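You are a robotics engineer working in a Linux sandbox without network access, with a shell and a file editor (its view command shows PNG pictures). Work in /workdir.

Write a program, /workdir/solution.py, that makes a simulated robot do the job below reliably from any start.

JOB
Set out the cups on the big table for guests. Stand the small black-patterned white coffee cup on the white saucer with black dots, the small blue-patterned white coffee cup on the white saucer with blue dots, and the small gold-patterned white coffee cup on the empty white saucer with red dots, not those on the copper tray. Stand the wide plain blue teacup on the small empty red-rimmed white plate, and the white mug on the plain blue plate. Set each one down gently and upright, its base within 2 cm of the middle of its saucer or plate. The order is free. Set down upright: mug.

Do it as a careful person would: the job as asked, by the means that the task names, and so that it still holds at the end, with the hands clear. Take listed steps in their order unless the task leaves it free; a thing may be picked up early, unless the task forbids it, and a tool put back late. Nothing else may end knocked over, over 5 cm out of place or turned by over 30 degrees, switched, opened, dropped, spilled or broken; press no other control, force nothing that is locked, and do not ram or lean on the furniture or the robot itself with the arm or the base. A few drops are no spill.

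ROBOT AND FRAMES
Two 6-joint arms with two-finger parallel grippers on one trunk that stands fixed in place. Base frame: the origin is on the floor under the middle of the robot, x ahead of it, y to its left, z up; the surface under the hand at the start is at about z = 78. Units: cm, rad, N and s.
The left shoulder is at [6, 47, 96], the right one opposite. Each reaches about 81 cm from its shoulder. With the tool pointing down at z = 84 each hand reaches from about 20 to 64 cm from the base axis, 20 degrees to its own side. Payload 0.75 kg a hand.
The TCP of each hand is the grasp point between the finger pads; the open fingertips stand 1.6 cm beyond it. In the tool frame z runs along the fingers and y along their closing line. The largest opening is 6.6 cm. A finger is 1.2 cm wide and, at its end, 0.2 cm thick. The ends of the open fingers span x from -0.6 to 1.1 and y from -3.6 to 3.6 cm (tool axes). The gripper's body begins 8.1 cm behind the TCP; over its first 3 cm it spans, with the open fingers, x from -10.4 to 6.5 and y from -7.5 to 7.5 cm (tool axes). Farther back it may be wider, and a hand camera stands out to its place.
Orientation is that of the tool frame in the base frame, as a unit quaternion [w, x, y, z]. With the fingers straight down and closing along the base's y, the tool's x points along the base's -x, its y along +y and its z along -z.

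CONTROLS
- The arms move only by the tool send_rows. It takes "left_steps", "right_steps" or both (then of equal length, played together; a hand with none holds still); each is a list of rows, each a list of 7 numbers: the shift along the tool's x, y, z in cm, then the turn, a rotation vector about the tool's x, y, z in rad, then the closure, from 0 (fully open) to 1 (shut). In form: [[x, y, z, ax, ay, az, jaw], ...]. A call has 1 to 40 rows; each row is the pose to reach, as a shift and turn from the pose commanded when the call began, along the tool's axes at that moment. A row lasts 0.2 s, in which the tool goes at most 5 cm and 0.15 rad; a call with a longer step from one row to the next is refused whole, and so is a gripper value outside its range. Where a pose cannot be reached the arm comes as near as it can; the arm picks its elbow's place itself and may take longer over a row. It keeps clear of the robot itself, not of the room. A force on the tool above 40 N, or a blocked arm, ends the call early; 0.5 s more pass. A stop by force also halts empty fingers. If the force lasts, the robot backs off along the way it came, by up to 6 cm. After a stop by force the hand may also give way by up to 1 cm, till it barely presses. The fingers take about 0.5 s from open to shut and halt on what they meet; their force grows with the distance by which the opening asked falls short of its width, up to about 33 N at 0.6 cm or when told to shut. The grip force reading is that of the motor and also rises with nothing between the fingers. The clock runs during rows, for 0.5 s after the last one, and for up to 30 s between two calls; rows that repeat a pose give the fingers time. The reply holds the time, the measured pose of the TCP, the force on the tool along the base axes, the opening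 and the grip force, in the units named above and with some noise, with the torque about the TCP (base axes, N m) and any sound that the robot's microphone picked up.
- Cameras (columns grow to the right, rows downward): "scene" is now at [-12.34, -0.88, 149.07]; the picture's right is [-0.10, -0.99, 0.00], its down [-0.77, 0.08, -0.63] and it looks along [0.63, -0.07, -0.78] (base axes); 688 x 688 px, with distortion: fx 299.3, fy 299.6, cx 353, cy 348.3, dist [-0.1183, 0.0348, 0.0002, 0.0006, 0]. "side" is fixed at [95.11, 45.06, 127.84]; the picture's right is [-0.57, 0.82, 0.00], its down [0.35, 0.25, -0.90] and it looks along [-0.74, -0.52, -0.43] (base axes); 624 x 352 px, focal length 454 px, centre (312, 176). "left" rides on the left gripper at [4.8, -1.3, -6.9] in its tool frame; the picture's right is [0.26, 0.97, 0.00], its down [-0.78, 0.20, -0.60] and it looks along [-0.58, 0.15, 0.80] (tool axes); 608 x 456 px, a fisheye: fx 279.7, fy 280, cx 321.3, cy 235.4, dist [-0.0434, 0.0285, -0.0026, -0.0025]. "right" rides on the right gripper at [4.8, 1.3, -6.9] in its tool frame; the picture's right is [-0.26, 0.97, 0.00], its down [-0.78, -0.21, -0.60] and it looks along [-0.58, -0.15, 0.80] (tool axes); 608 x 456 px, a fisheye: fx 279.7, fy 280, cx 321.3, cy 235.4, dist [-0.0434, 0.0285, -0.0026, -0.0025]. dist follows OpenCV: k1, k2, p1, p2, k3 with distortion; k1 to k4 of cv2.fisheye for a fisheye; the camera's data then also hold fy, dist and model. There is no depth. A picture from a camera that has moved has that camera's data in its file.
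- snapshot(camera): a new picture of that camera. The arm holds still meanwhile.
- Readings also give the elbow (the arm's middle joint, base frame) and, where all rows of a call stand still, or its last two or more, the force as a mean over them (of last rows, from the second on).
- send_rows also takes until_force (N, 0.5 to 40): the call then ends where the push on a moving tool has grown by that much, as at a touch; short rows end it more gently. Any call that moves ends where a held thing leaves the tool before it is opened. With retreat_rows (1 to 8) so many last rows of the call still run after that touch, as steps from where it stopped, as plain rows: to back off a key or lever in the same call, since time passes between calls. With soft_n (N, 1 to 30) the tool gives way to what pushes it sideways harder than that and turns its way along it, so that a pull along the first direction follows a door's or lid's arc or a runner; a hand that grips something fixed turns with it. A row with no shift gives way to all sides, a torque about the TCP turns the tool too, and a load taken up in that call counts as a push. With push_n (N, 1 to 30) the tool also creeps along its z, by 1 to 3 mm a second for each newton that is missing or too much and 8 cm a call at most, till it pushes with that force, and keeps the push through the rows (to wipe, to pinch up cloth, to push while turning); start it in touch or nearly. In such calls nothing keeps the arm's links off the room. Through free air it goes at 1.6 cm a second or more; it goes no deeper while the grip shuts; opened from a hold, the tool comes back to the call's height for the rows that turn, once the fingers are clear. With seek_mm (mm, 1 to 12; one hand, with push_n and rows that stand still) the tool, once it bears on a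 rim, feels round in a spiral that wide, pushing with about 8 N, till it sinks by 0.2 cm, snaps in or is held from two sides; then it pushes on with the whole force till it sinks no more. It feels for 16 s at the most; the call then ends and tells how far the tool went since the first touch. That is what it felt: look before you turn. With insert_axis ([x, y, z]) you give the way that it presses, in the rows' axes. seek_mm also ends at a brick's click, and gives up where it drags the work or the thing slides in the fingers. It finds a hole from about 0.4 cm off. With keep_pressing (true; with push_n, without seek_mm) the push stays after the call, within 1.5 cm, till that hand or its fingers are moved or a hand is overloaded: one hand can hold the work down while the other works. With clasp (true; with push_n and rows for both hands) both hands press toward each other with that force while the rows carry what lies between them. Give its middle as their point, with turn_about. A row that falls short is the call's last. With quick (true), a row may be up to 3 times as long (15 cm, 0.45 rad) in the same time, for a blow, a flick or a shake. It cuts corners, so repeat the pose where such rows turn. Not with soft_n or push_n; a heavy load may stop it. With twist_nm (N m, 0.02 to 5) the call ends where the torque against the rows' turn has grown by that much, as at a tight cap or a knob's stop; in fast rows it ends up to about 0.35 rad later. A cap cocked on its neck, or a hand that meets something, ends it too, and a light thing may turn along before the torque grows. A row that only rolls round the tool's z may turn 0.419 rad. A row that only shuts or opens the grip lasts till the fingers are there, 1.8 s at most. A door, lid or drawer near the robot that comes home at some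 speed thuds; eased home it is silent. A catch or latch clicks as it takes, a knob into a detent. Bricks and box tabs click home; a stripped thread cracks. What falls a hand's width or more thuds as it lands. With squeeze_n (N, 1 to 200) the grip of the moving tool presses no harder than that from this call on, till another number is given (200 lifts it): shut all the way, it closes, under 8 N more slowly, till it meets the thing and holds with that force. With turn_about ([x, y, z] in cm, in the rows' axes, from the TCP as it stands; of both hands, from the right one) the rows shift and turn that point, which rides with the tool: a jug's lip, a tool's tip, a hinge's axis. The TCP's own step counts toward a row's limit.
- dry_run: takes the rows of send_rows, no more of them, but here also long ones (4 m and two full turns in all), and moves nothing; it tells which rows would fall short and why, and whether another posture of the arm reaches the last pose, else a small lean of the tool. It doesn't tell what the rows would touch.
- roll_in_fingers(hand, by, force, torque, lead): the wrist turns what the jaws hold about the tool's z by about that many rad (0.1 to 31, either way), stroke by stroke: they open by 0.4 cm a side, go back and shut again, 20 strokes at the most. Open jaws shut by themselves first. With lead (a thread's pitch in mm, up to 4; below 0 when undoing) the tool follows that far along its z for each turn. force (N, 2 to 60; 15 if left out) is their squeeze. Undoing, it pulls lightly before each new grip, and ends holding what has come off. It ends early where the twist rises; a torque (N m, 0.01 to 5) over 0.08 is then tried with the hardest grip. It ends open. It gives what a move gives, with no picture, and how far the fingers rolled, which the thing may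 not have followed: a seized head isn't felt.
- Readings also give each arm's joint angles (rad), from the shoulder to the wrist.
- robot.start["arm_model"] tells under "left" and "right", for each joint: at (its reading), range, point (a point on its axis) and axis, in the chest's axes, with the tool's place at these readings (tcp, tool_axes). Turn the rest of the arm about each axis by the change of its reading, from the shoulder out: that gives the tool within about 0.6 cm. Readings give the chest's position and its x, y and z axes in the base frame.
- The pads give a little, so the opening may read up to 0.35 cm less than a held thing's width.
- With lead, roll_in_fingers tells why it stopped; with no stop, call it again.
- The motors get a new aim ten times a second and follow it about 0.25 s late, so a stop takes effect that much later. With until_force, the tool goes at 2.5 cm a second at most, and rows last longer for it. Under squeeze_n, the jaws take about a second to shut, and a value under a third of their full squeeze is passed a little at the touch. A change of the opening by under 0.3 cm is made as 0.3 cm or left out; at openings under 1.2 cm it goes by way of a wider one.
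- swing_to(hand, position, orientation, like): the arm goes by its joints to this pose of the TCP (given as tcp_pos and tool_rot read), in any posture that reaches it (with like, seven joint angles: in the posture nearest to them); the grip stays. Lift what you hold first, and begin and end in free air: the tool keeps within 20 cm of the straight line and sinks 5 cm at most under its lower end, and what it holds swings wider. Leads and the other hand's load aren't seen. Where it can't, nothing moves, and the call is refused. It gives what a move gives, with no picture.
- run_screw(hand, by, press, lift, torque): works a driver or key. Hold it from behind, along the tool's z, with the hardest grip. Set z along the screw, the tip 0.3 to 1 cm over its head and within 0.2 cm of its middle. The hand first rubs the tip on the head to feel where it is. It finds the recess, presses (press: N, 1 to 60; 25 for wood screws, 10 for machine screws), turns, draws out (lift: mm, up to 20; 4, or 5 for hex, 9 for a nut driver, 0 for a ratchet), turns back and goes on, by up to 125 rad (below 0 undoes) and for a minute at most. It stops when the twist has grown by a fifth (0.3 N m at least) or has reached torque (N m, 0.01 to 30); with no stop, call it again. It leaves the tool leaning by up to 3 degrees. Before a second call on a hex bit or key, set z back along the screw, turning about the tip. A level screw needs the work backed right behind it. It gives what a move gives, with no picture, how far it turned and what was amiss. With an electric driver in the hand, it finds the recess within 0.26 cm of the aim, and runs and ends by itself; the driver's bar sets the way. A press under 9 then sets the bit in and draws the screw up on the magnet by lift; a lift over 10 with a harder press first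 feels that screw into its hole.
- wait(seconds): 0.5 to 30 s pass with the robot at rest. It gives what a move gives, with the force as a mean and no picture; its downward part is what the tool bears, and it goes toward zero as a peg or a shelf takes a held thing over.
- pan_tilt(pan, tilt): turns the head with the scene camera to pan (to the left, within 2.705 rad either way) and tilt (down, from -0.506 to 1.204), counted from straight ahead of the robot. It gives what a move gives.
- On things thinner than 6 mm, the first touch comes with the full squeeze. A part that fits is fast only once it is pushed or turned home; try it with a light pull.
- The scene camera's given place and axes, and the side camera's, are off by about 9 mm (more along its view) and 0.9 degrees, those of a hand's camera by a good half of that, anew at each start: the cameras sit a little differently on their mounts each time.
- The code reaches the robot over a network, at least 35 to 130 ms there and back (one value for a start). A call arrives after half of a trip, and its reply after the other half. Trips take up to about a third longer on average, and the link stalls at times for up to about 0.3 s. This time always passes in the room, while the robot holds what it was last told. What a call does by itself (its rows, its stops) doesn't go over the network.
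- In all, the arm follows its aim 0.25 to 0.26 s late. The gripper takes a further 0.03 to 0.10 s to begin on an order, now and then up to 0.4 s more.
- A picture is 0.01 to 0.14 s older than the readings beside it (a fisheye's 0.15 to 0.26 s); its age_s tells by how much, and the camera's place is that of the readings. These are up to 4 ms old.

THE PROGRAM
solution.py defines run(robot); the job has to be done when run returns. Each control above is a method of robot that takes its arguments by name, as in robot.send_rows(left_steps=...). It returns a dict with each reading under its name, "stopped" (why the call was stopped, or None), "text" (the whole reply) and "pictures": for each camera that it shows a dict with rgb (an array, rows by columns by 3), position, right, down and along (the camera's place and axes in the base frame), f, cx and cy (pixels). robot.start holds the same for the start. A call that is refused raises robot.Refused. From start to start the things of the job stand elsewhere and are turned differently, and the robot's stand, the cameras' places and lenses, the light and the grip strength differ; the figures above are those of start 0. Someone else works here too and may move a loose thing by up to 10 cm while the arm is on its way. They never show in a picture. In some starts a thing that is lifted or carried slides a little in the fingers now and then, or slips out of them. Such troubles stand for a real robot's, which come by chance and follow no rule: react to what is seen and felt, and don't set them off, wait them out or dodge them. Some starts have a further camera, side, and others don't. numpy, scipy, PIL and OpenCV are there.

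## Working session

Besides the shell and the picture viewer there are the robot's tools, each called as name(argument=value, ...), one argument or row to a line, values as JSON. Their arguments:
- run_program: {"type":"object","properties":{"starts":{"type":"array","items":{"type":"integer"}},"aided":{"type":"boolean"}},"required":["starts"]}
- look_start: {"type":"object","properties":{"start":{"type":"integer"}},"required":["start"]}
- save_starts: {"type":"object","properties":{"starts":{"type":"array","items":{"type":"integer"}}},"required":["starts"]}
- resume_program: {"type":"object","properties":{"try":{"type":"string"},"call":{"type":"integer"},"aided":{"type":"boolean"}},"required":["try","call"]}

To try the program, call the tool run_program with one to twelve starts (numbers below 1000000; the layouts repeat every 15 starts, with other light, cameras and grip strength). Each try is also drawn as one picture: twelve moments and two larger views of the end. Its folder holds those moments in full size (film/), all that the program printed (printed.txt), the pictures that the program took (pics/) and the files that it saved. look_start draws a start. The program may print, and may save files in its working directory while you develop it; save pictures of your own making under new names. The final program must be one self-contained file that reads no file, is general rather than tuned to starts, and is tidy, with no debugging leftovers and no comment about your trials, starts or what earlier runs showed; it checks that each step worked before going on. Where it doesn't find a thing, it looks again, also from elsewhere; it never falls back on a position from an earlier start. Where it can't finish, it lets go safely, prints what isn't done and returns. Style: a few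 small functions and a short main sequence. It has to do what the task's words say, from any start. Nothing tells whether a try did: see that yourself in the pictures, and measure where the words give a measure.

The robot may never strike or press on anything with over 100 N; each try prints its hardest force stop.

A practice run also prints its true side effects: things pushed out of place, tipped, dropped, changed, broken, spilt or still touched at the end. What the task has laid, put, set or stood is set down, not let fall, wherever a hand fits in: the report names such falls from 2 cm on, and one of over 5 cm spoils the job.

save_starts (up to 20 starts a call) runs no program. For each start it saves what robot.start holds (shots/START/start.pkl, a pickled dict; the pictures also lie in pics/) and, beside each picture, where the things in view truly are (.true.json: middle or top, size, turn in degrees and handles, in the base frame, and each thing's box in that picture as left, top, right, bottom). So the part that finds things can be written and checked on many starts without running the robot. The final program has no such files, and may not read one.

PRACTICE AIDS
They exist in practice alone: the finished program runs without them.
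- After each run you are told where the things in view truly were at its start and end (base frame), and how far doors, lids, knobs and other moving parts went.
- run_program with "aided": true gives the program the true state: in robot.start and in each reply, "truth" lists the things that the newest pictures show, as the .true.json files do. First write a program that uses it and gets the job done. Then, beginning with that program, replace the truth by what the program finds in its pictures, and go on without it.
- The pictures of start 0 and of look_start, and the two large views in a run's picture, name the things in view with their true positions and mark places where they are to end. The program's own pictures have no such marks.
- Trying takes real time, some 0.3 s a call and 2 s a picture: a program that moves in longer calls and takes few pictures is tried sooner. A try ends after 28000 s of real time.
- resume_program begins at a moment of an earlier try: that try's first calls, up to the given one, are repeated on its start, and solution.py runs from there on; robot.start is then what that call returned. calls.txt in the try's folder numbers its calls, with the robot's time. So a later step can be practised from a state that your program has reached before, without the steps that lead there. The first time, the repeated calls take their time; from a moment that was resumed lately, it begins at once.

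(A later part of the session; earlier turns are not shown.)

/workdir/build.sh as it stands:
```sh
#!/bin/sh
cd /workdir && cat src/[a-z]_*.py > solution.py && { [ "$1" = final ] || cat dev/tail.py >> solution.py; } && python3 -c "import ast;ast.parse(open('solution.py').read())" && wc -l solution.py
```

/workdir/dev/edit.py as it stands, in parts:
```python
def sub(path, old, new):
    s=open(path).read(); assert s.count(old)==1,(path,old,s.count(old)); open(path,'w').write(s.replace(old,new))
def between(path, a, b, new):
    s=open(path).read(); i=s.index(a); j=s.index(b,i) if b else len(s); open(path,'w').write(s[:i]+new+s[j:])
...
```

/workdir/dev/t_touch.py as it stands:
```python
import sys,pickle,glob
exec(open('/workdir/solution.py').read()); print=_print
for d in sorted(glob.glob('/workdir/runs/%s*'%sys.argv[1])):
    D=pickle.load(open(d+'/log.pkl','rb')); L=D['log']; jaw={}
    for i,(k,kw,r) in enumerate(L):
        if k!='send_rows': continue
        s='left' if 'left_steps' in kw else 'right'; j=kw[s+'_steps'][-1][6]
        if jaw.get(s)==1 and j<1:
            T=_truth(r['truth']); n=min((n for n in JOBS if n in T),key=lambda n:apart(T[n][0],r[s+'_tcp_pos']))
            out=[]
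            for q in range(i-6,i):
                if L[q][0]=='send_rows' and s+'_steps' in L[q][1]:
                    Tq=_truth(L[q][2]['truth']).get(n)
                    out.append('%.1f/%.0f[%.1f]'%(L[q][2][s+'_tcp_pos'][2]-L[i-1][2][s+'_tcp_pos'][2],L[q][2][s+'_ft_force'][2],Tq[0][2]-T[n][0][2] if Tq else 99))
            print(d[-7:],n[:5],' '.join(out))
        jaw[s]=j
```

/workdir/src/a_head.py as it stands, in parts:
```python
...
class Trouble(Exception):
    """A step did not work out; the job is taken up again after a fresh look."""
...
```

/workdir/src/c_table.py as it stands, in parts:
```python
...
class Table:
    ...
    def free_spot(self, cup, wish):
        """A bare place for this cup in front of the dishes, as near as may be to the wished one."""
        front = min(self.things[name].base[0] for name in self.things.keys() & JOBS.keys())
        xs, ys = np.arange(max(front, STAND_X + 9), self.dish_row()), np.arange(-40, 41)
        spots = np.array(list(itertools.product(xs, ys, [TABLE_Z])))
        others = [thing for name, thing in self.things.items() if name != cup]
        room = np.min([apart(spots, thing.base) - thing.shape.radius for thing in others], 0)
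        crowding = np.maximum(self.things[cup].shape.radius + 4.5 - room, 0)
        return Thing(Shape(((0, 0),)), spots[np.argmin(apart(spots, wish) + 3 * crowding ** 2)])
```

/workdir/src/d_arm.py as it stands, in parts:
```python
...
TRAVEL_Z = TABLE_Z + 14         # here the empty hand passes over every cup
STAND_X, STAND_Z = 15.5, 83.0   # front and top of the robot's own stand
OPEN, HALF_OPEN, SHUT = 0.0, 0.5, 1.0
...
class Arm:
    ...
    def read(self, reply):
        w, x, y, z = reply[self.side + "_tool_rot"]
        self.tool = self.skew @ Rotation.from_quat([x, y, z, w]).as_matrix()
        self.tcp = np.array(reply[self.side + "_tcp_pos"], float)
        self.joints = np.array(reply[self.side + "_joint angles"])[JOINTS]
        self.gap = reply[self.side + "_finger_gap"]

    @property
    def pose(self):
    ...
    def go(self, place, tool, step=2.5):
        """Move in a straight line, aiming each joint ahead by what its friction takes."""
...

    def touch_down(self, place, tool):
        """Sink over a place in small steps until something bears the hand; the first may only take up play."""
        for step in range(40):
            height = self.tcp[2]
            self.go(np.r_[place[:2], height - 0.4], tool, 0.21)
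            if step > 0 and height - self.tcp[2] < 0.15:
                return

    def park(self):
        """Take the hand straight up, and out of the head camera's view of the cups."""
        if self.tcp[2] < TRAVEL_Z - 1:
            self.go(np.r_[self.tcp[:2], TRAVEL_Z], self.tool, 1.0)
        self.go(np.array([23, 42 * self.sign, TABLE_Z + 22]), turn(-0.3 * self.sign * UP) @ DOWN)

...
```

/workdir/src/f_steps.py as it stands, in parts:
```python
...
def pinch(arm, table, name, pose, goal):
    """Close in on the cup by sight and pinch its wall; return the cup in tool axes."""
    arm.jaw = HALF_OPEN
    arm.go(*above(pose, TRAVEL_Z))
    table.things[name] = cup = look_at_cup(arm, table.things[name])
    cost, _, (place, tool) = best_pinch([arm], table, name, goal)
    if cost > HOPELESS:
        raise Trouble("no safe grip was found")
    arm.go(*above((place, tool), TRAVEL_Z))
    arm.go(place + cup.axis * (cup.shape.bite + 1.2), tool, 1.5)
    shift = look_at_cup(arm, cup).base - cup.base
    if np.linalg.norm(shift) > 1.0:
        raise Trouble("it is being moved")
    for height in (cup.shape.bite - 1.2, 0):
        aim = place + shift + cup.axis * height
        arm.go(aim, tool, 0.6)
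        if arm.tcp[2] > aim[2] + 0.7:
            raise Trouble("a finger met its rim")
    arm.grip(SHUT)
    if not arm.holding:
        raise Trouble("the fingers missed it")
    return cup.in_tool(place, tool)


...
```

```bash
cd /workdir && ./build.sh >/dev/null; python3 dev/t_touch.py 011 | cut -c1-110; cat dev/t_plan.py; cat dev/edit.py
```

```text
start16 black 1.5/4[1.5] 1.1/0[1.0] 0.9/5[0.8] 0.4/5[0.3] 0.1/4[0.0] 0.0/6[0.0]
start16 mug 1.1/4[1.1] 0.8/3[0.7] 0.5/4[0.4] 0.1/5[0.0] 0.0/8[0.0]
start16 teacu 1.3/4[1.3] 0.8/6[0.9] 0.4/4[0.4] 0.1/5[0.1] 0.0/11[0.1]
start16 blue  1.0/5[1.0] 0.5/5[0.6] 0.3/1[0.4] 0.0/7[0.0] 0.0/8[0.0]
start16 gold  4.0/-2[4.0] 1.1/6[1.1] 0.7/5[0.7] 0.1/2[0.1] 0.0/13[0.0]
start16 gold  1.1/2[1.1] 0.9/4[0.9] 0.6/4[0.6] 0.3/3[0.3] 0.0/4[0.0] 0.0/10[0.0]
start17 black 1.3/2[1.4] 1.0/5[1.0] 0.3/3[0.4] 0.0/3[0.1] 0.0/8[0.1]
start17 mug 1.5/5[1.6] 0.9/4[1.0] 0.4/4[0.4] 0.1/5[0.2] 0.0/8[0.1]
start17 teacu 1.2/5[0.9] 0.7/6[0.5] 0.3/2[0.1] 0.1/7[0.0] 0.0/9[0.0]
start17 blue  1.6/0[1.5] 1.2/3[1.1] 0.5/4[0.4] 0.2/6[0.2] 0.0/6[0.0] 0.0/8[0.0]
start17 gold  1.6/3[1.6] 1.2/1[1.2] 0.7/5[0.7] 0.3/6[0.4] 0.0/8[0.0] 0.0/10[0.0]
start18 black 1.3/2[1.3] 0.8/5[0.8] 0.5/5[0.4] 0.0/4[0.0] 0.0/8[0.0]
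start18 mug 1.3/4[1.4] 0.9/3[1.0] 0.5/3[0.6] 0.1/6[0.1] 0.0/10[0.0]
start18 teacu 1.2/5[1.1] 0.7/6[0.6] 0.4/6[0.3] 0.0/10[0.0] 0.0/17[0.0]
start18 blue  0.9/4[0.9] 0.5/3[0.5] 0.2/4[0.2] 0.0/7[0.1] 0.0/10[0.1]
start18 gold  1.5/4[1.5] 1.1/2[1.1] 0.6/6[0.6] 0.3/5[0.3] 0.0/6[0.0] 0.0/10[0.0]
start19 black 1.8/1[1.7] 1.4/-0[1.4] 0.9/4[0.9] 0.5/3[0.5] 0.1/4[0.1] 0.0/9[0.1]
start19 mug 1.2/4[1.2] 0.7/2[0.7] 0.4/3[0.4] 0.1/4[0.1] 0.0/13[0.0]
start19 teacu 1.1/4[1.1] 0.6/5[0.7] 0.2/5[0.3] 0.0/6[0.1] 0.0/11[0.1]
start19 blue  1.5/2[1.6] 1.2/5[1.3] 0.9/6[0.9] 0.2/2[0.3] 0.0/3[0.1] 0.0/9[0.1]
start19 gold  1.1/4[1.1] 0.6/5[0.6] 0.3/6[0.3] 0.0/7[0.0] 0.0/11[0.1]
start20 black 1.5/0[1.6] 1.2/3[1.3] 0.7/5[0.8] 0.2/5[0.3] 0.0/7[0.1] 0.0/10[0.2]
start20 mug 1.4/1[1.4] 1.1/-0[1.0] 0.6/-0[0.5] 0.2/5[0.0] 0.0/12[0.0] 0.0/19[0.0]
start20 teacu 0.8/3[0.7] 0.5/4[0.5] 0.2/6[0.1] 0.0/12[0.1] 0.0/16[0.0]
start20 blue  4.1/2[4.2] 1.0/2[1.0] 0.6/5[0.6] 0.1/4[0.1] 0.0/7[0.0]
start20 gold  1.8/3[1.8] 1.2/4[1.3] 0.9/4[0.9] 0.4/5[0.4] 0.0/8[0.1] 0.0/12[0.1]
start21 black 4.1/-0[4.9] 3.4/-1[4.0] 0.6/1[1.2] 0.1/4[0.7] 0.0/5[0.6]
start21 mug 1.1/3[1.2] 0.8/4[0.8] 0.4/4[0.5] 0.0/8[0.1] 0.0/14[0.0]
start21 teacu 1.2/-1[1.1] 0.7/3[0.5] 0.2/1[0.1] 0.1/7[0.0] 0.0/14[0.0]
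start21 blue  1.1/5[1.0] 0.7/4[0.6] 0.4/5[0.3] 0.1/5[0.0] 0.0/10[0.0]
start21 blue  1.2/5[1.1] 0.5/2[0.5] 0.2/4[0.2] 0.1/4[0.1] 0.0/9[0.1]
start21 gold  1.6/1[1.7] 1.2/4[1.2] 0.6/5[0.7] 0.2/4[0.3] 0.0/3[0.0] 0.0/10[0.0]
start22 black 1.2/5[1.2] 0.7/4[0.7] 0.3/5[0.3] 0.0/8[0.1] 0.0/12[0.1]
start22 mug 1.5/5[1.3] 1.1/5[1.0] 0.6/4[0.5] 0.3/4[0.1] 0.1/9[0.0] 0.0/14[0.0]
start22 teacu 3.2/-3[3.3] 1.0/5[1.0] 0.5/4[0.5] 0.1/6[0.1] 0.0/9[0.1]
start22 blue  1.3/6[1.2] 0.8/5[0.8] 0.4/5[0.3] 0.0/5[0.0] 0.0/8[0.0]
start22 blue  1.5/4[1.6] 1.0/3[1.1] 0.9/5[1.0] 0.3/1[0.3] 0.1/5[0.2] 0.0/6[0.2]
start22 gold  1.7/6[1.6] 1.0/1[1.0] 0.7/5[0.7] 0.4/5[0.3] 0.1/6[0.0] 0.0/9[0.0]
start23 black 3.5/-1[4.6] 2.9/-2[4.1] 0.6/4[1.8] 0.0/4[1.2] 0.0/3[1.2]
start23 mug 1.7/4[1.7] 1.3/3[1.3] 0.7/-0[0.6] 0.4/4[0.3] 0.1/5[0.1] 0.0/8[0.0]
start23 teacu 3.5/-2[3.4] 0.8/2[0.8] 0.5/6[0.4] 0.1/5[0.0] 0.0/13[0.1]
start23 blue  1.6/5[1.7] 1.3/6[1.4] 0.8/4[0.9] 0.6/1[0.7] -0.0/8[0.1] 0.0/8[0.1]
start23 gold  1.1/5[1.2] 0.6/4[0.6] 0.2/2[0.2] 0.0/5[0.0] 0.0/9[0.1]
start23 gold  1.2/1[1.3] 0.8/3[0.8] 0.5/5[0.5] 0.0/6[0.0] 0.0/9[0.0]
start25 black 1.0/6[1.1] 0.6/4[0.7] 0.2/5[0.3] 0.0/5[0.1] 0.0/10[0.1]
start25 mug 1.3/5[1.5] 0.8/5[1.0] 0.4/5[0.6] 0.0/4[0.2] 0.0/12[0.2]
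start25 teacu 3.5/-2[3.5] 0.9/2[1.0] 0.4/5[0.5] 0.0/6[0.1] 0.0/10[0.1]
start25 blue  1.5/3[1.6] 1.2/3[1.3] 0.7/5[0.8] 0.3/5[0.4] 0.0/8[0.1] 0.0/10[0.1]
start25 gold  1.8/6[1.8] 1.3/3[1.3] 0.9/6[0.9] 0.6/5[0.6] 0.1/4[0.1] 0.0/6[0.0]
start27 black 4.4/-1[4.5] 1.0/4[1.1] 0.7/1[0.8] -0.0/-3[0.1] 0.0/2[0.1]
start27 mug 1.0/4[1.0] 0.6/4[0.6] 0.3/4[0.2] 0.0/12[0.0] 0.0/18[0.0]
start27 teacu 3.7/-2[3.7] 0.6/4[0.7] 0.2/3[0.3] 0.0/6[0.1] 0.0/10[0.1]
start27 blue  1.6/5[1.6] 1.1/3[1.1] 0.6/2[0.6] 0.3/5[0.4] 0.0/6[0.1] 0.0/7[0.1]
start27 gold  1.4/4[1.3] 1.0/2[0.9] 0.7/2[0.7] 0.3/0[0.2] 0.0/8[0.0] 0.0/14[0.0]
start27 gold  1.8/4[1.7] 1.4/1[1.4] 1.0/6[1.0] 0.6/5[0.6] 0.0/6[0.0] 0.0/7[0.0]
start29 black 1.3/3[1.5] 1.0/4[1.1] 0.3/5[0.5] 0.0/5[0.2] 0.0/10[0.2]
start29 mug 1.6/3[1.6] 1.1/3[1.0] 0.6/4[0.6] 0.3/4[0.2] 0.0/10[0.0] 0.0/11[0.0]
start29 teacu 3.4/-3[3.2] 0.8/6[0.7] 0.4/5[0.3] 0.1/5[0.0] 0.0/9[0.0]
start29 blue  1.6/0[1.7] 1.4/3[1.4] 1.0/2[1.0] 0.4/2[0.5] 0.0/5[0.0] 0.0/8[0.0]
start29 gold  1.8/2[1.9] 1.4/2[1.4] 0.9/5[1.0] 0.4/6[0.5] 0.1/6[0.2] 0.0/4[0.1]
_start9 black 1.3/2[1.3] 0.8/5[0.8] 0.2/4[0.2] 0.0/2[0.1] 0.0/10[0.0]
_start9 mug 1.1/-0[1.1] 0.8/3[0.8] 0.3/3[0.3] 0.1/4[0.1] 0.0/12[0.1]
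_start9 teacu 1.1/5[1.0] 0.6/2[0.7] 0.2/6[0.2] 0.0/11[0.1] 0.0/16[0.1]
_start9 blue  4.0/-0[4.0] 0.9/5[0.9] 0.5/2[0.6] 0.0/6[0.1] 0.0/6[0.1]
_start9 blue  1.0/5[1.1] 0.6/4[0.6] 0.4/5[0.4] 0.0/8[0.0] 0.0/8[0.0]
_start9 gold  4.1/-1[4.0] 0.8/5[0.8] 0.4/4[0.4] 0.0/5[0.0] 0.0/8[0.0]
_start9 gold  1.2/2[1.1] 0.6/4[0.5] 0.3/3[0.2] 0.1/3[0.1] 0.0/10[0.0]
import sys,pickle,json
s=open('/workdir/solution.py').read(); exec(s[:s.index('class _Proxy')]); print=_print
rng=np.random.default_rng(int(sys.argv[1])); shake=int(sys.argv[1])>0
for i in range(15):
    st=pickle.load(open(f'/workdir/shots/{i}/start.pkl','rb'))
    class R: start=st
    arms=[Arm(R,'left'),Arm(R,'right')]; t=Table(R,arms)
    for a in arms: a.skew=turn(rng.normal(0,0.04,3)*shake)
    T=_truth(json.load(open(f'/workdir/shots/{i}/pics/000_scene.true.json'))['things'])
    t.things={n:Thing(THINGS[n][0],np.r_[c[:2],78],handle=heading(np.radians(y))*(n in JOBS)) for n,(c,y,_) in T.items()}
    out=[]
    for n in JOBS:
        if shake:
            for _ in range(50):
                p=t.things[n].base+heading(rng.uniform(0,7))*rng.uniform(6,10)
                if p[0]>21 and all(apart(p,o.base)>o.shape.radius+THINGS[n][0].radius+1.5 for m,o in t.things.items() if m!=n): t.things[n].base=p; t.things[n].handle=heading(rng.uniform(0,7)); break
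        for k in range(3):
            try: arm,pose,goal=plan(arms,t,n)
            except Trouble as e: out.append('%s FAIL %s'%(n,t.things[n].base)); break
            c=best_pinch([arm],t,n,goal)[0]; held=t.things[n].in_tool(*pose); p=best_setting(arm,t,n,held,pose[1],goal)[1]
            out.append('%s%s%d:%.0f%s'%(n[:3],arm.side[0].upper(),round(np.degrees(np.arccos(-pose[1][2,2]))),c,'' if goal.shape.well else '>'))
            t.things[n]=replace(held.in_base(*p),axis=UP)
            if goal.shape.well: break
    print(i,' '.join(out))
def sub(path, old, new):
    s=open(path).read(); assert s.count(old)==1,(path,old,s.count(old)); open(path,'w').write(s.replace(old,new))
def between(path, a, b, new):
    s=open(path).read(); i=s.index(a); j=s.index(b,i) if b else len(s); open(path,'w').write(s[:i]+new+s[j:])
A,B,C,D,E,F=['/workdir/src/'+n for n in ('a_head.py','b_vision.py','c_table.py','d_arm.py','e_plan.py','f_steps.py')]
```

```bash
cd /workdir && cp -r src /tmp/src_v3 && export OMP_NUM_THREADS=1 OPENBLAS_NUM_THREADS=1 && python3 dev/t_plan.py 0 > /tmp/p0.txt; python3 - <<'E'
exec(open('/workdir/dev/edit.py').read())
sub(D,'STAND_X, STAND_Z = 15.5, 83.0   # front and top of the robot\'s own stand','STAND_X, STAND_Z = 17.0, 83.0   # front and top of the zone round the robot\'s own stand')
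sub(C,'STAND_X + 9','STAND_X + 7.5')
sub(E,'STAND_X + 9','STAND_X + 7.5')
sub(D,'''        self.gap = reply[self.side + "_finger_gap"]
''','''        self.gap = reply[self.side + "_finger_gap"]
        self.support = reply[self.side + "_ft_force"][2]
''')
between(D,'    def touch_down','    def park','''    def touch_down(self, place, tool):
        """Sink over a place in small steps until something bears the hand; a stall alone may be the joints' play."""
        stalls = 0
        for _ in range(40):
            height = self.tcp[2]
            self.go(np.r_[place[:2], height - 0.4], tool, 0.21)
            stalls = stalls + 1 if height - self.tcp[2] < 0.15 else 0
            if stalls >= (1 if self.support > 7.5 else 3):
                return

''')
sub(F,'''    for height in (cup.shape.bite - 1.2, 0):''','''    for height, slack in ((cup.shape.bite - 1.2, 0.7), (0, 1.2)):''')
sub(F,'''        if arm.tcp[2] > aim[2] + 0.7:
            raise Trouble("a finger met its rim")''','''        if arm.tcp[2] > aim[2] + slack:
            raise Trouble("the fingers did not get down over its wall")''')
E
./build.sh; python3 dev/t_plan.py 0 > /tmp/p1.txt; diff /tmp/p0.txt /tmp/p1.txt; for s in 1 2 3; do python3 dev/t_plan.py $s | grep -c FAIL; done
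```

```text
941 solution.py
3,4c3,4
< 2 blaR20:3 mugL1:0 teaR7:0 bluR20:6 golL20:4
< 3 blaR20:3 mugL1:0 teaR7:0 bluR30:6 golL30:4
---
> 2 blaR20:3 mugL1:0 teaR7:0 bluR20:6 golL30:4
> 3 blaR20:4 mugL1:0 teaR7:0 bluR20:6 golL30:5
12,13c12,13
< 11 blaL10:1 mugL1:0 teaR7:0 bluL1:0> bluR10:3 golL30:6
< 12 blaR20:3 mugL1:0 teaR7:0 bluR20:4 golR1:0> golL30:5
---
> 11 blaL10:1 mugL1:0 teaR7:0 bluL1:0> bluR10:3 golL20:7
> 12 blaR20:3 mugL1:0 teaR7:0 bluR20:5 golR1:0> golL30:5
15c15
< 14 blaR20:3 mugL1:0 teaR7:0 bluR30:6 golL30:7
---
> 14 blaR20:3 mugL1:0 teaR7:0 bluR30:6 golR1:0> golL10:1
0
0
0
```

run_program(
  starts=[42,44,30,31,32,33,34,35,36,37,38,39],
  aided=true,
)

```text
start 42: the program ran to its end; ended at 293 s after 161 calls; force stops 0; side effects: none; picture: runs/013_start42/film.png
truly, at the start (base frame, cm): black patterned coffee cup middle [25.9, -2.0, 80.6], turned -18.0 degrees; black patterned coffee saucer middle [43.0, -0.3, 78.8], turned -90.0 degrees; blue patterned coffee cup middle [24.5, 8.3, 80.6], turned -39.0 degrees; blue patterned coffee saucer middle [43.0, -12.3, 78.8], turned -90.0 degrees; gold patterned coffee cup middle [31.6, -12.6, 80.6], turned 169.0 degrees; tea saucer middle [39.4, 11.8, 78.8], turned 7.0 degrees; teacup middle [25.3, -32.5, 81.1], turned -90.0 degrees; meze plate middle [41.0, -26.0, 79.0], turned -90.0 degrees; mug middle [24.3, 26.2, 82.3], turned -90.0 degrees; blue dessert plate middle [43.0, 27.0, 79.0], turned -90.0 degrees; cherry stoner plunger middle [56.5, 29.0, 96.2], slid to -0.0 (shut 0.0, open 4.6); cherry middle [54.8, 15.1, 79.7], turned -36.0 degrees; cherry middle [57.1, 12.9, 79.7], turned 27.0 degrees; cherry middle [56.9, 17.1, 79.7], turned 52.0 degrees; sugar cube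 middle [55.0, -19.1, 79.1], turned -91.0 degrees; sugar cube middle [55.0, -21.0, 79.1], turned -92.0 degrees
truly, at the end (base frame, cm): black patterned coffee cup middle [43.7, -0.6, 81.1], turned -42.0 degrees; black patterned coffee saucer middle [43.0, -0.3, 78.8], turned -90.0 degrees; blue patterned coffee cup middle [43.6, -13.0, 81.1], turned -61.0 degrees; blue patterned coffee saucer middle [43.0, -12.3, 78.8], turned -90.0 degrees; gold patterned coffee cup middle [38.1, 11.4, 81.1], turned -146.0 degrees; tea saucer middle [39.4, 11.8, 78.8], turned 7.0 degrees; teacup middle [41.3, -27.1, 81.8], turned -73.0 degrees; meze plate middle [41.0, -26.0, 79.0], turned -90.0 degrees; mug middle [43.5, 25.8, 83.0], turned -66.0 degrees; blue dessert plate middle [43.0, 27.0, 79.0], turned -90.0 degrees; cherry stoner plunger middle [56.5, 29.0, 96.2], slid to -0.0 (shut 0.0, open 4.6); walnut middle [53.2, -47.8, 79.9], turned -97.0 degrees; brass mortar middle [56.0, 54.0, 82.3], turned -90.0 degrees; walnut middle [57.0, -45.9, 79.8], turned -179.0 degrees; wooden walnut bowl middle [57.0, -48.7, 80.1], turned -90.0 degrees; cherry stoner middle [58.0, 29.0, 84.5], turned -90.0 degrees
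truly, parts that move: cherry stoner plunger slides from 0 (shut) to 46 (open) mm: -0 at the start, -0 to -0 on the way, -0 at the end
mug: it is no longer where it was

start 44: the program ran to its end; ended at 294 s after 166 calls; force stops 0; side effects: none; picture: runs/013_start44/film.png
truly, at the start (base frame, cm): black patterned coffee cup middle [28.7, 1.1, 80.6], turned 2.0 degrees; black patterned coffee saucer middle [43.0, -0.3, 78.8], turned -90.0 degrees; blue patterned coffee cup middle [27.1, 14.2, 80.6], turned -3.0 degrees; blue patterned coffee saucer middle [43.0, -12.3, 78.8], turned -90.0 degrees; gold patterned coffee cup middle [23.7, -13.6, 80.6], turned 58.0 degrees; tea saucer middle [43.0, 11.7, 78.8], turned -90.0 degrees; teacup middle [27.0, -26.9, 81.1], turned -90.0 degrees; meze plate middle [41.0, -26.0, 79.0], turned -90.0 degrees; mug middle [27.6, 27.7, 82.3], turned -90.0 degrees; blue dessert plate middle [42.2, 31.2, 79.0], turned 177.0 degrees; cherry stoner plunger middle [56.5, 29.0, 96.2], slid to -0.0 (shut 0.0, open 4.6); cherry middle [54.8, 15.1, 79.7], turned -36.0 degrees; cherry middle [56.9, 17.1, 79.7], turned 52.0 degrees; cherry middle [57.1, 12.9, 79.7], turned 27.0 degrees; cherry dish middle [57.0, 15.0, 79.0], turned -90.0 degrees; cherry middle [58.7, 15.0, 79.7], turned -13.0 degrees
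truly, at the end (base frame, cm): black patterned coffee cup middle [44.1, -0.2, 81.1], turned -15.0 degrees; black patterned coffee saucer middle [43.0, -0.3, 78.8], turned -90.0 degrees; blue patterned coffee cup middle [43.0, -12.8, 81.1], turned -83.0 degrees; blue patterned coffee saucer middle [43.0, -12.3, 78.8], turned -90.0 degrees; gold patterned coffee cup middle [43.9, 12.6, 81.1], turned 28.0 degrees; tea saucer middle [43.0, 11.7, 78.8], turned -90.0 degrees; teacup middle [41.1, -27.1, 81.8], turned -90.0 degrees; meze plate middle [41.0, -26.0, 79.0], turned -90.0 degrees; mug middle [42.8, 29.9, 83.0], turned -72.0 degrees; blue dessert plate middle [42.2, 31.2, 79.0], turned 177.0 degrees; cherry stoner plunger middle [56.5, 29.0, 96.2], slid to -0.0 (shut 0.0, open 4.6); walnut middle [53.2, -47.8, 79.9], turned -97.0 degrees; brass mortar middle [56.0, 54.0, 82.3], turned -90.0 degrees; walnut middle [57.0, -45.9, 79.8], turned -179.0 degrees; wooden walnut bowl middle [57.0, -48.7, 80.1], turned -90.0 degrees; walnut middle [57.6, -51.5, 79.9], turned 1.0 degrees
truly, parts that move: cherry stoner plunger slides from 0 (shut) to 46 (open) mm: -0 at the start, -0 to -0 on the way, -0 at the end

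start 30: the program ran to its end; ended at 289 s after 160 calls; force stops 0; side effects: none; picture: runs/013_start30/film.png
truly, at the start (base frame, cm): black patterned coffee cup middle [30.2, -1.2, 80.6], turned 18.0 degrees; black patterned coffee saucer middle [43.0, -0.3, 78.8], turned -90.0 degrees; blue patterned coffee cup middle [30.4, 10.2, 80.6], turned -127.0 degrees; blue patterned coffee saucer middle [43.0, -12.3, 78.8], turned -90.0 degrees; gold patterned coffee cup middle [28.7, -12.7, 80.6], turned -41.0 degrees; tea saucer middle [43.0, 11.7, 78.8], turned -90.0 degrees; teacup middle [25.3, -26.7, 81.1], turned -90.0 degrees; meze plate middle [41.0, -26.0, 79.0], turned -90.0 degrees; mug middle [27.6, 23.4, 82.3], turned -90.0 degrees; blue dessert plate middle [43.0, 27.0, 79.0], turned -90.0 degrees; cherry stoner plunger middle [56.5, 29.0, 96.2], slid to -0.0 (shut 0.0, open 4.6); cherry middle [54.8, 15.1, 79.7], turned -36.0 degrees; sugar cube middle [55.0, -19.1, 79.1], turned -91.0 degrees; cherry middle [56.9, 17.1, 79.7], turned 52.0 degrees; cherry middle [57.1, 12.9, 79.7], turned 27.0 degrees; sugar cube middle [55.0, -21.0, 79.1], turned -92.0 degrees
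truly, at the end (base frame, cm): black patterned coffee cup middle [44.2, 0.3, 81.1], turned 1.0 degrees; black patterned coffee saucer middle [43.0, -0.3, 78.8], turned -90.0 degrees; blue patterned coffee cup middle [42.3, -12.6, 81.1], turned -114.0 degrees; blue patterned coffee saucer middle [43.0, -12.3, 78.8], turned -90.0 degrees; gold patterned coffee cup middle [43.4, 12.7, 81.1], turned 50.0 degrees; tea saucer middle [43.0, 11.7, 78.8], turned -90.0 degrees; teacup middle [41.5, -26.9, 81.8], turned -71.0 degrees; meze plate middle [41.0, -26.0, 79.0], turned -90.0 degrees; mug middle [43.7, 25.7, 83.0], turned -68.0 degrees; blue dessert plate middle [43.0, 27.0, 79.0], turned -90.0 degrees; cherry stoner plunger middle [56.5, 29.0, 96.2], slid to -0.0 (shut 0.0, open 4.6); walnut middle [53.2, -47.8, 79.9], turned -97.0 degrees; brass mortar middle [56.0, 54.0, 82.3], turned -90.0 degrees; walnut middle [57.0, -45.9, 79.8], turned -179.0 degrees; wooden walnut bowl middle [57.0, -48.7, 80.1], turned -90.0 degrees; walnut middle [57.6, -51.5, 79.9], turned 1.0 degrees
truly, parts that move: cherry stoner plunger slides from 0 (shut) to 46 (open) mm: -0 at the start, -0 to -0 on the way, -0 at the end

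start 31: the program ran to its end; ended at 306 s after 165 calls; force stops 0; side effects: none; picture: runs/013_start31/film.png
truly, at the start (base frame, cm): black patterned coffee cup middle [28.2, -4.1, 80.6], turned -160.0 degrees; black patterned coffee saucer middle [42.5, -5.3, 78.8], turned 87.0 degrees; blue patterned coffee cup middle [32.8, 5.6, 80.6], turned -106.0 degrees; blue patterned coffee saucer middle [48.0, -17.3, 78.8], turned -90.0 degrees; gold patterned coffee cup middle [30.0, -22.3, 80.6], turned 106.0 degrees; tea saucer middle [48.0, 6.7, 78.8], turned -90.0 degrees; teacup middle [30.8, -38.6, 81.1], turned -90.0 degrees; meze plate middle [46.0, -31.0, 79.0], turned -90.0 degrees; mug middle [32.5, 19.7, 82.3], turned -90.0 degrees; blue dessert plate middle [48.0, 22.0, 79.0], turned -90.0 degrees; cherry stoner plunger middle [61.5, 24.0, 96.2], slid to -0.0 (shut 0.0, open 4.6); cherry middle [59.8, 10.1, 79.7], turned -36.0 degrees; cherry middle [62.1, 7.9, 79.7], turned 27.0 degrees; cherry middle [61.9, 12.1, 79.7], turned 52.0 degrees; cherry dish middle [62.0, 10.0, 79.0], turned -90.0 degrees; cherry middle [63.7, 10.0, 79.7], turned -13.0 degrees
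truly, at the end (base frame, cm): black patterned coffee cup middle [41.9, -4.6, 81.1], turned 124.0 degrees; black patterned coffee saucer middle [42.5, -5.2, 78.8], turned 87.0 degrees; blue patterned coffee cup middle [46.9, -17.2, 81.1], turned -154.0 degrees; blue patterned coffee saucer middle [48.0, -17.3, 78.8], turned -90.0 degrees; gold patterned coffee cup middle [49.5, 7.8, 81.1], turned 39.0 degrees; tea saucer middle [48.0, 6.7, 78.8], turned -90.0 degrees; teacup middle [45.9, -32.2, 81.8], turned -93.0 degrees; meze plate middle [46.0, -31.0, 79.0], turned -90.0 degrees; mug middle [48.6, 20.5, 83.0], turned -67.0 degrees; blue dessert plate middle [48.0, 22.0, 79.0], turned -90.0 degrees; walnut middle [58.2, -52.8, 79.9], turned -97.0 degrees; brass mortar middle [61.0, 49.0, 82.3], turned -90.0 degrees; cherry stoner plunger middle [61.5, 24.0, 96.2], slid to -0.0 (shut 0.0, open 4.6)
truly, parts that move: cherry stoner plunger slides from 0 (shut) to 46 (open) mm: -0 at the start, -0 to -0 on the way, -0 at the end
black cup: it is no longer where it was

start 32: the program ran to its end; ended at 247 s after 132 calls; force stops 0; side effects: none; picture: runs/013_start32/film.png
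truly, at the start (base frame, cm): black patterned coffee cup middle [29.0, -1.1, 80.6], turned -90.0 degrees; black patterned coffee saucer middle [41.3, -0.5, 78.8], turned -176.0 degrees; blue patterned coffee cup middle [23.7, 8.4, 80.6], turned -118.0 degrees; blue patterned coffee saucer middle [43.0, -12.3, 78.8], turned -90.0 degrees; gold patterned coffee cup middle [24.9, -11.0, 80.6], turned -96.0 degrees; tea saucer middle [43.0, 11.7, 78.8], turned -90.0 degrees; teacup middle [25.9, -32.2, 81.1], turned -90.0 degrees; meze plate middle [40.3, -30.1, 79.0], turned 91.0 degrees; mug middle [29.2, 22.5, 82.3], turned -90.0 degrees; blue dessert plate middle [43.0, 27.0, 79.0], turned -90.0 degrees; sugar cube middle [55.0, -19.1, 79.1], turned -91.0 degrees; sugar cube middle [55.0, -21.0, 79.1], turned -92.0 degrees; sugar cube middle [55.0, -22.9, 79.1], turned -90.0 degrees; sugar bowl middle [56.0, -21.2, 79.8], turned -90.0 degrees; sugar cube middle [57.0, -19.1, 79.1], turned -93.0 degrees; sugar cube middle [57.0, -21.0, 79.1], turned -93.0 degrees
truly, at the end (base frame, cm): black patterned coffee cup middle [42.3, -1.5, 81.1], turned -38.0 degrees; black patterned coffee saucer middle [41.3, -0.5, 78.8], turned -176.0 degrees; blue patterned coffee cup middle [42.4, -11.4, 81.1], turned 139.0 degrees; blue patterned coffee saucer middle [43.0, -12.3, 78.8], turned -90.0 degrees; gold patterned coffee cup middle [43.7, 11.4, 81.1], turned -36.0 degrees; tea saucer middle [43.0, 11.7, 78.8], turned -90.0 degrees; teacup middle [40.8, -31.3, 81.8], turned -72.0 degrees; meze plate middle [40.3, -30.1, 79.0], turned 91.0 degrees; mug middle [43.6, 25.8, 83.0], turned -67.0 degrees; blue dessert plate middle [43.0, 27.0, 79.0], turned -90.0 degrees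; cherry stoner plunger middle [56.5, 29.0, 96.2], slid to -0.0 (shut 0.0, open 4.6); walnut middle [53.2, -47.8, 79.9], turned -97.0 degrees; brass mortar middle [56.0, 54.0, 82.3], turned -90.0 degrees; walnut middle [57.0, -45.9, 79.8], turned -179.0 degrees; wooden walnut bowl middle [57.0, -48.7, 80.1], turned -90.0 degrees; walnut middle [57.6, -51.5, 79.9], turned 1.0 degrees
truly, parts that move: cherry stoner plunger slides from 0 (shut) to 46 (open) mm: -0 at the start, -0 to -0 on the way, -0 at the end

start 33: the program ran to its end; ended at 244 s after 131 calls; force stops 0; side effects: none; picture: runs/013_start33/film.png
truly, at the start (base frame, cm): black patterned coffee cup middle [29.0, -3.2, 80.6], turned 1.0 degrees; black patterned coffee saucer middle [43.0, -0.3, 78.8], turned -90.0 degrees; blue patterned coffee cup middle [26.6, 9.2, 80.6], turned -79.0 degrees; blue patterned coffee saucer middle [43.0, -12.3, 78.8], turned -90.0 degrees; gold patterned coffee cup middle [24.4, -12.1, 80.6], turned -41.0 degrees; tea saucer middle [43.0, 11.7, 78.8], turned -90.0 degrees; teacup middle [27.0, -38.1, 81.1], turned -90.0 degrees; meze plate middle [41.5, -31.0, 79.0], turned 2.0 degrees; mug middle [28.7, 34.6, 82.3], turned -90.0 degrees; blue dessert plate middle [43.0, 27.0, 79.0], turned -90.0 degrees; cherry stoner plunger middle [56.5, 29.0, 96.2], slid to -0.0 (shut 0.0, open 4.6); sugar cube middle [55.0, -21.0, 79.1], turned -92.0 degrees; sugar cube middle [55.0, -19.1, 79.1], turned -91.0 degrees; sugar cube middle [55.0, -22.9, 79.1], turned -90.0 degrees; sugar bowl middle [56.0, -21.2, 79.8], turned -90.0 degrees; sugar cube middle [57.0, -21.0, 79.1], turned -93.0 degrees
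truly, at the end (base frame, cm): black patterned coffee cup middle [43.9, -0.1, 81.1], turned -2.0 degrees; black patterned coffee saucer middle [43.0, -0.3, 78.8], turned -90.0 degrees; blue patterned coffee cup middle [42.8, -13.3, 81.1], turned -103.0 degrees; blue patterned coffee saucer middle [43.0, -12.3, 78.8], turned -90.0 degrees; gold patterned coffee cup middle [43.8, 12.4, 81.1], turned 43.0 degrees; tea saucer middle [43.0, 11.7, 78.8], turned -90.0 degrees; teacup middle [41.7, -32.4, 81.8], turned -88.0 degrees; meze plate middle [41.5, -31.0, 79.0], turned 2.0 degrees; mug middle [42.9, 25.6, 83.0], turned -92.0 degrees; blue dessert plate middle [43.0, 27.0, 79.0], turned -90.0 degrees; cherry stoner plunger middle [56.5, 29.0, 96.2], slid to -0.0 (shut 0.0, open 4.6); walnut middle [53.2, -47.8, 79.9], turned -97.0 degrees; brass mortar middle [56.0, 54.0, 82.3], turned -90.0 degrees; walnut middle [57.0, -45.9, 79.8], turned -179.0 degrees; wooden walnut bowl middle [57.0, -48.7, 80.1], turned -90.0 degrees; cherry stoner middle [58.0, 29.0, 84.5], turned -90.0 degrees
truly, parts that move: cherry stoner plunger slides from 0 (shut) to 46 (open) mm: -0 at the start, -0 to -0 on the way, -0 at the end

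start 34: the program ran to its end; ended at 368 s after 186 calls; force stops 0; side effects: coffee cup tipped; picture: runs/013_start34/film.png
truly, at the start (base frame, cm): black patterned coffee cup middle [24.9, 5.9, 80.6], turned 172.0 degrees; black patterned coffee saucer middle [38.7, 4.6, 78.8], turned 179.0 degrees; blue patterned coffee cup middle [24.2, 18.5, 80.6], turned -165.0 degrees; blue patterned coffee saucer middle [43.0, -7.3, 78.8], turned -90.0 degrees; gold patterned coffee cup middle [24.2, -7.9, 80.6], turned -95.0 degrees; tea saucer middle [43.0, 16.7, 78.8], turned -90.0 degrees; teacup middle [24.9, -20.1, 81.1], turned -90.0 degrees; meze plate middle [41.0, -21.0, 79.0], turned -90.0 degrees; mug middle [29.7, 32.3, 82.3], turned -90.0 degrees; blue dessert plate middle [43.0, 32.0, 79.0], turned -90.0 degrees; cherry stoner plunger middle [56.5, 34.0, 96.2], slid to -0.0 (shut 0.0, open 4.6); cherry middle [54.8, 20.1, 79.7], turned -36.0 degrees; cherry middle [56.9, 22.1, 79.7], turned 52.0 degrees; cherry middle [57.1, 17.9, 79.7], turned 27.0 degrees; cherry dish middle [57.0, 20.0, 79.0], turned -90.0 degrees; cherry middle [58.7, 20.0, 79.7], turned -13.0 degrees
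truly, at the end (base frame, cm): black patterned coffee cup middle [38.5, 3.5, 81.1], turned -115.0 degrees; black patterned coffee saucer middle [38.7, 4.6, 78.8], turned 179.0 degrees; blue patterned coffee cup middle [42.3, -6.0, 81.1], turned 120.0 degrees; blue patterned coffee saucer middle [43.0, -7.3, 78.8], turned -90.0 degrees; gold patterned coffee cup middle [27.5, -4.7, 80.3], turned -121.0 degrees; tea saucer middle [43.0, 16.7, 78.8], turned -90.0 degrees; teacup middle [41.2, -22.1, 81.8], turned -72.0 degrees; meze plate middle [41.0, -21.0, 79.0], turned -90.0 degrees; mug middle [43.1, 30.6, 83.0], turned -90.0 degrees; blue dessert plate middle [43.0, 32.0, 79.0], turned -90.0 degrees; cherry stoner plunger middle [56.5, 34.0, 96.2], slid to -0.0 (shut 0.0, open 4.6); walnut middle [53.2, -42.8, 79.9], turned -97.0 degrees; walnut middle [57.0, -40.9, 79.8], turned -179.0 degrees; wooden walnut bowl middle [57.0, -43.7, 80.1], turned -90.0 degrees; walnut middle [57.6, -46.5, 79.9], turned 1.0 degrees; cherry stoner middle [58.0, 34.0, 84.5], turned -90.0 degrees
truly, parts that move: cherry stoner plunger slides from 0 (shut) to 46 (open) mm: -0 at the start, -0 to -0 on the way, -0 at the end
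black cup: it is no longer where it was
gold cup: stopped in row 5 (left hand): the held thing left the tool; the commanded pose is now the measured one
gold cup: it is no longer where it was
gold cup: it is no longer where it was
gold cup: it is no longer where it was
gold cup: it is no longer where it was
gold cup: it is no longer where it was
Not done: the gold cup on the red-dotted saucer.

start 35: the program ran to its end; ended at 283 s after 152 calls; force stops 0; side effects: none; picture: runs/013_start35/film.png
truly, at the start (base frame, cm): black patterned coffee cup middle [31.9, 2.5, 80.6], turned -112.0 degrees; black patterned coffee saucer middle [43.0, 4.7, 78.8], turned -90.0 degrees; blue patterned coffee cup middle [25.6, 13.2, 80.6], turned 75.0 degrees; blue patterned coffee saucer middle [43.0, -7.3, 78.8], turned -90.0 degrees; gold patterned coffee cup middle [26.2, -12.4, 80.6], turned 142.0 degrees; tea saucer middle [41.5, 16.8, 78.8], turned 176.0 degrees; teacup middle [24.6, -28.9, 81.1], turned -90.0 degrees; meze plate middle [41.0, -21.0, 79.0], turned -90.0 degrees; mug middle [25.0, 36.9, 82.3], turned -90.0 degrees; blue dessert plate middle [43.0, 32.0, 79.0], turned -90.0 degrees; sugar cube middle [55.0, -14.1, 79.1], turned -91.0 degrees; sugar cube middle [55.0, -16.0, 79.1], turned -92.0 degrees; sugar cube middle [55.0, -17.9, 79.1], turned -90.0 degrees; sugar bowl middle [56.0, -16.2, 79.8], turned -90.0 degrees; sugar cube middle [57.0, -14.1, 79.1], turned -93.0 degrees; sugar cube middle [57.0, -16.0, 79.1], turned -93.0 degrees
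truly, at the end (base frame, cm): black patterned coffee cup middle [43.0, 4.0, 81.1], turned -95.0 degrees; black patterned coffee saucer middle [43.0, 4.7, 78.8], turned -90.0 degrees; blue patterned coffee cup middle [43.8, -6.8, 81.1], turned 12.0 degrees; blue patterned coffee saucer middle [43.0, -7.3, 78.8], turned -90.0 degrees; gold patterned coffee cup middle [41.0, 15.6, 81.1], turned -134.0 degrees; tea saucer middle [41.5, 16.8, 78.8], turned 176.0 degrees; teacup middle [41.6, -22.0, 81.8], turned -62.0 degrees; meze plate middle [41.0, -21.0, 79.0], turned -90.0 degrees; mug middle [43.1, 30.5, 83.0], turned -89.0 degrees; blue dessert plate middle [43.0, 32.0, 79.0], turned -90.0 degrees; cherry stoner plunger middle [56.5, 34.0, 96.2], slid to -0.0 (shut 0.0, open 4.6); walnut middle [53.2, -42.8, 79.9], turned -97.0 degrees; walnut middle [57.0, -40.9, 79.8], turned -179.0 degrees; wooden walnut bowl middle [57.0, -43.7, 80.1], turned -90.0 degrees; walnut middle [57.6, -46.5, 79.9], turned 1.0 degrees; cherry stoner middle [58.0, 34.0, 84.5], turned -90.0 degrees
truly, parts that move: cherry stoner plunger slides from 0 (shut) to 46 (open) mm: -0 at the start, -0 to -0 on the way, -0 at the end
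black cup: it slid to the fingertips

start 36: the program ran to its end; ended at 284 s after 155 calls; force stops 0; side effects: none; picture: runs/013_start36/film.png
truly, at the start (base frame, cm): black patterned coffee cup middle [30.5, -2.6, 80.6], turned -100.0 degrees; black patterned coffee saucer middle [45.2, -0.9, 78.8], turned 87.0 degrees; blue patterned coffee cup middle [23.2, 17.6, 80.6], turned -70.0 degrees; blue patterned coffee saucer middle [43.0, -12.3, 78.8], turned -90.0 degrees; gold patterned coffee cup middle [28.3, -12.6, 80.6], turned -73.0 degrees; tea saucer middle [43.0, 11.7, 78.8], turned -90.0 degrees; teacup middle [26.6, -38.6, 81.1], turned -90.0 degrees; meze plate middle [40.5, -32.4, 79.0], turned 90.0 degrees; mug middle [27.2, 30.6, 82.3], turned -90.0 degrees; blue dessert plate middle [41.9, 33.5, 79.0], turned 94.0 degrees; sugar cube middle [55.0, -21.0, 79.1], turned -92.0 degrees; sugar cube middle [55.0, -22.9, 79.1], turned -90.0 degrees; sugar cube middle [55.0, -19.1, 79.1], turned -91.0 degrees; sugar bowl middle [56.0, -21.2, 79.8], turned -90.0 degrees; sugar cube middle [57.0, -21.0, 79.1], turned -93.0 degrees; sugar cube middle [57.0, -22.9, 79.1], turned -92.0 degrees
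truly, at the end (base frame, cm): black patterned coffee cup middle [45.9, -1.7, 81.1], turned -37.0 degrees; black patterned coffee saucer middle [45.2, -0.9, 78.8], turned 87.0 degrees; blue patterned coffee cup middle [43.9, -12.5, 81.1], turned -37.0 degrees; blue patterned coffee saucer middle [43.0, -12.3, 78.8], turned -90.0 degrees; gold patterned coffee cup middle [43.9, 11.8, 81.1], turned -20.0 degrees; tea saucer middle [43.0, 11.7, 78.8], turned -90.0 degrees; teacup middle [40.5, -33.3, 81.8], turned -92.0 degrees; meze plate middle [40.5, -32.4, 79.0], turned 90.0 degrees; mug middle [42.3, 32.4, 83.0], turned -68.0 degrees; blue dessert plate middle [41.9, 33.5, 79.0], turned 94.0 degrees; cherry stoner plunger middle [56.5, 29.0, 96.2], slid to -0.0 (shut 0.0, open 4.6); walnut middle [53.2, -47.8, 79.9], turned -97.0 degrees; walnut middle [57.0, -45.9, 79.8], turned -179.0 degrees; wooden walnut bowl middle [57.0, -48.7, 80.1], turned -90.0 degrees; brass mortar middle [56.0, 54.0, 82.3], turned -90.0 degrees; walnut middle [57.6, -51.5, 79.9], turned 1.0 degrees
truly, parts that move: cherry stoner plunger slides from 0 (shut) to 46 (open) mm: -0 at the start, -0 to -0 on the way, -0 at the end

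start 37: the program ran to its end; ended at 291 s after 160 calls; force stops 0; side effects: none; picture: runs/013_start37/film.png
truly, at the start (base frame, cm): black patterned coffee cup middle [32.5, 5.5, 80.6], turned -8.0 degrees; black patterned coffee saucer middle [48.0, 4.7, 78.8], turned -90.0 degrees; blue patterned coffee cup middle [31.6, 14.7, 80.6], turned 30.0 degrees; blue patterned coffee saucer middle [48.0, -7.3, 78.8], turned -90.0 degrees; gold patterned coffee cup middle [30.1, -6.8, 80.6], turned -111.0 degrees; tea saucer middle [48.0, 16.7, 78.8], turned -90.0 degrees; teacup middle [29.7, -32.7, 81.1], turned -90.0 degrees; meze plate middle [46.0, -21.0, 79.0], turned -90.0 degrees; mug middle [31.5, 32.8, 82.3], turned -90.0 degrees; blue dessert plate middle [45.5, 43.7, 79.0], turned -178.0 degrees; sugar cube middle [60.0, -14.1, 79.1], turned -91.0 degrees; sugar cube middle [60.0, -16.0, 79.1], turned -92.0 degrees; sugar cube middle [60.0, -17.9, 79.1], turned -90.0 degrees; sugar bowl middle [61.0, -16.2, 79.8], turned -90.0 degrees; sugar cube middle [62.0, -14.1, 79.1], turned -93.0 degrees; sugar cube middle [62.0, -16.0, 79.1], turned -93.0 degrees
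truly, at the end (base frame, cm): black patterned coffee cup middle [48.7, 4.3, 81.1], turned -35.0 degrees; black patterned coffee saucer middle [48.0, 4.7, 78.8], turned -90.0 degrees; blue patterned coffee cup middle [48.9, -7.3, 81.1], turned 10.0 degrees; blue patterned coffee saucer middle [48.0, -7.3, 78.8], turned -90.0 degrees; gold patterned coffee cup middle [47.8, 15.7, 81.1], turned -85.0 degrees; tea saucer middle [48.0, 16.7, 78.8], turned -90.0 degrees; teacup middle [46.0, -22.0, 81.8], turned -93.0 degrees; meze plate middle [46.0, -21.0, 79.0], turned -90.0 degrees; mug middle [46.6, 42.1, 83.0], turned -53.0 degrees; blue dessert plate middle [45.5, 43.7, 79.0], turned -178.0 degrees; cherry stoner plunger middle [61.5, 34.0, 96.2], slid to -0.0 (shut 0.0, open 4.6); walnut middle [58.2, -42.8, 79.9], turned -97.0 degrees; walnut middle [62.0, -40.9, 79.8], turned -179.0 degrees; wooden walnut bowl middle [62.0, -43.7, 80.1], turned -90.0 degrees; walnut middle [62.6, -46.5, 79.9], turned 1.0 degrees
truly, parts that move: cherry stoner plunger slides from 0 (shut) to 46 (open) mm: -0 at the start, -0 to -0 on the way, -0 at the end

start 38: the program ran to its end; ended at 292 s after 160 calls; force stops 0; side effects: none; picture: runs/013_start38/film.png
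truly, at the start (base frame, cm): black patterned coffee cup middle [32.2, -7.3, 80.6], turned -92.0 degrees; black patterned coffee saucer middle [48.0, -5.3, 78.8], turned -90.0 degrees; blue patterned coffee cup middle [28.0, 4.2, 80.6], turned -117.0 degrees; blue patterned coffee saucer middle [45.6, -16.8, 78.8], turned 1.0 degrees; gold patterned coffee cup middle [30.6, -18.5, 80.6], turned -131.0 degrees; tea saucer middle [48.0, 6.7, 78.8], turned -90.0 degrees; teacup middle [28.0, -30.1, 81.1], turned -90.0 degrees; meze plate middle [45.5, -33.6, 79.0], turned 93.0 degrees; mug middle [28.4, 14.9, 82.3], turned -90.0 degrees; blue dessert plate middle [48.0, 22.0, 79.0], turned -90.0 degrees; cherry stoner plunger middle [61.5, 24.0, 96.2], slid to -0.0 (shut 0.0, open 4.6); cherry middle [59.8, 10.1, 79.7], turned -36.0 degrees; cherry middle [62.1, 7.9, 79.7], turned 27.0 degrees; cherry middle [61.9, 12.1, 79.7], turned 52.0 degrees; cherry dish middle [62.0, 10.0, 79.0], turned -90.0 degrees; cherry middle [63.7, 10.0, 79.7], turned -13.0 degrees
truly, at the end (base frame, cm): black patterned coffee cup middle [49.0, -5.8, 81.1], turned -26.0 degrees; black patterned coffee saucer middle [48.0, -5.3, 78.8], turned -90.0 degrees; blue patterned coffee cup middle [44.4, -17.1, 81.1], turned -167.0 degrees; blue patterned coffee saucer middle [45.6, -16.8, 78.8], turned 1.0 degrees; gold patterned coffee cup middle [47.1, 5.7, 81.1], turned -103.0 degrees; tea saucer middle [48.0, 6.7, 78.8], turned -90.0 degrees; teacup middle [45.6, -35.1, 81.8], turned -92.0 degrees; meze plate middle [45.5, -33.6, 79.0], turned 93.0 degrees; mug middle [48.8, 20.5, 83.0], turned -67.0 degrees; blue dessert plate middle [48.0, 22.0, 79.0], turned -90.0 degrees;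 walnut middle [58.2, -52.8, 79.9], turned -97.0 degrees; brass mortar middle [61.0, 49.0, 82.3], turned -90.0 degrees; cherry stoner plunger middle [61.5, 24.0, 96.2], slid to -0.0 (shut 0.0, open 4.6); sugar cube middle [60.0, -27.9, 79.1], turned -90.0 degrees
truly, parts that move: cherry stoner plunger slides from 0 (shut) to 46 (open) mm: -0 at the start, -0 to -0 on the way, -0 at the end

start 39: the program ran to its end; ended at 319 s after 180 calls; force stops 0; side effects: none; picture: runs/013_start39/film.png
truly, at the start (base frame, cm): black patterned coffee cup middle [31.4, -0.5, 80.6], turned 122.0 degrees; black patterned coffee saucer middle [43.0, -0.3, 78.8], turned -90.0 degrees; blue patterned coffee cup middle [30.6, 13.8, 80.6], turned -172.0 degrees; blue patterned coffee saucer middle [44.5, -11.5, 78.8], turned -180.0 degrees; gold patterned coffee cup middle [27.4, -14.4, 80.6], turned 95.0 degrees; tea saucer middle [43.0, 11.7, 78.8], turned -90.0 degrees; teacup middle [24.1, -35.8, 81.1], turned -90.0 degrees; meze plate middle [41.1, -28.1, 79.0], turned -83.0 degrees; mug middle [22.6, 28.9, 82.3], turned -90.0 degrees; blue dessert plate middle [38.1, 32.5, 79.0], turned 68.0 degrees; sugar cube middle [55.0, -19.1, 79.1], turned -91.0 degrees; sugar cube middle [55.0, -21.0, 79.1], turned -92.0 degrees; sugar cube middle [55.0, -22.9, 79.1], turned -90.0 degrees; sugar bowl middle [56.0, -21.2, 79.8], turned -90.0 degrees; sugar cube middle [57.0, -19.1, 79.1], turned -93.0 degrees; sugar cube middle [57.0, -21.0, 79.1], turned -93.0 degrees
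truly, at the end (base frame, cm): black patterned coffee cup middle [43.2, 0.7, 81.1], turned 64.0 degrees; black patterned coffee saucer middle [43.0, -0.3, 78.8], turned -90.0 degrees; blue patterned coffee cup middle [45.9, -12.2, 81.1], turned -52.0 degrees; blue patterned coffee saucer middle [44.5, -11.5, 78.8], turned -180.0 degrees; gold patterned coffee cup middle [44.0, 12.5, 81.1], turned 31.0 degrees; tea saucer middle [43.0, 11.7, 78.8], turned -90.0 degrees; teacup middle [42.1, -29.0, 81.8], turned -43.0 degrees; meze plate middle [41.1, -28.1, 79.0], turned -83.0 degrees; mug middle [38.1, 30.6, 83.0], turned -92.0 degrees; blue dessert plate middle [38.1, 32.5, 79.0], turned 68.0 degrees; cherry stoner plunger middle [56.5, 29.0, 96.2], slid to -0.0 (shut 0.0, open 4.6); walnut middle [53.2, -47.8, 79.9], turned -97.0 degrees; brass mortar middle [56.0, 54.0, 82.3], turned -90.0 degrees; walnut middle [57.0, -45.9, 79.8], turned -179.0 degrees; wooden walnut bowl middle [57.0, -48.7, 80.1], turned -90.0 degrees; walnut middle [57.6, -51.5, 79.9], turned 1.0 degrees
truly, parts that move: cherry stoner plunger slides from 0 (shut) to 46 (open) mm: -0 at the start, -0 to -0 on the way, -0 at the end
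```

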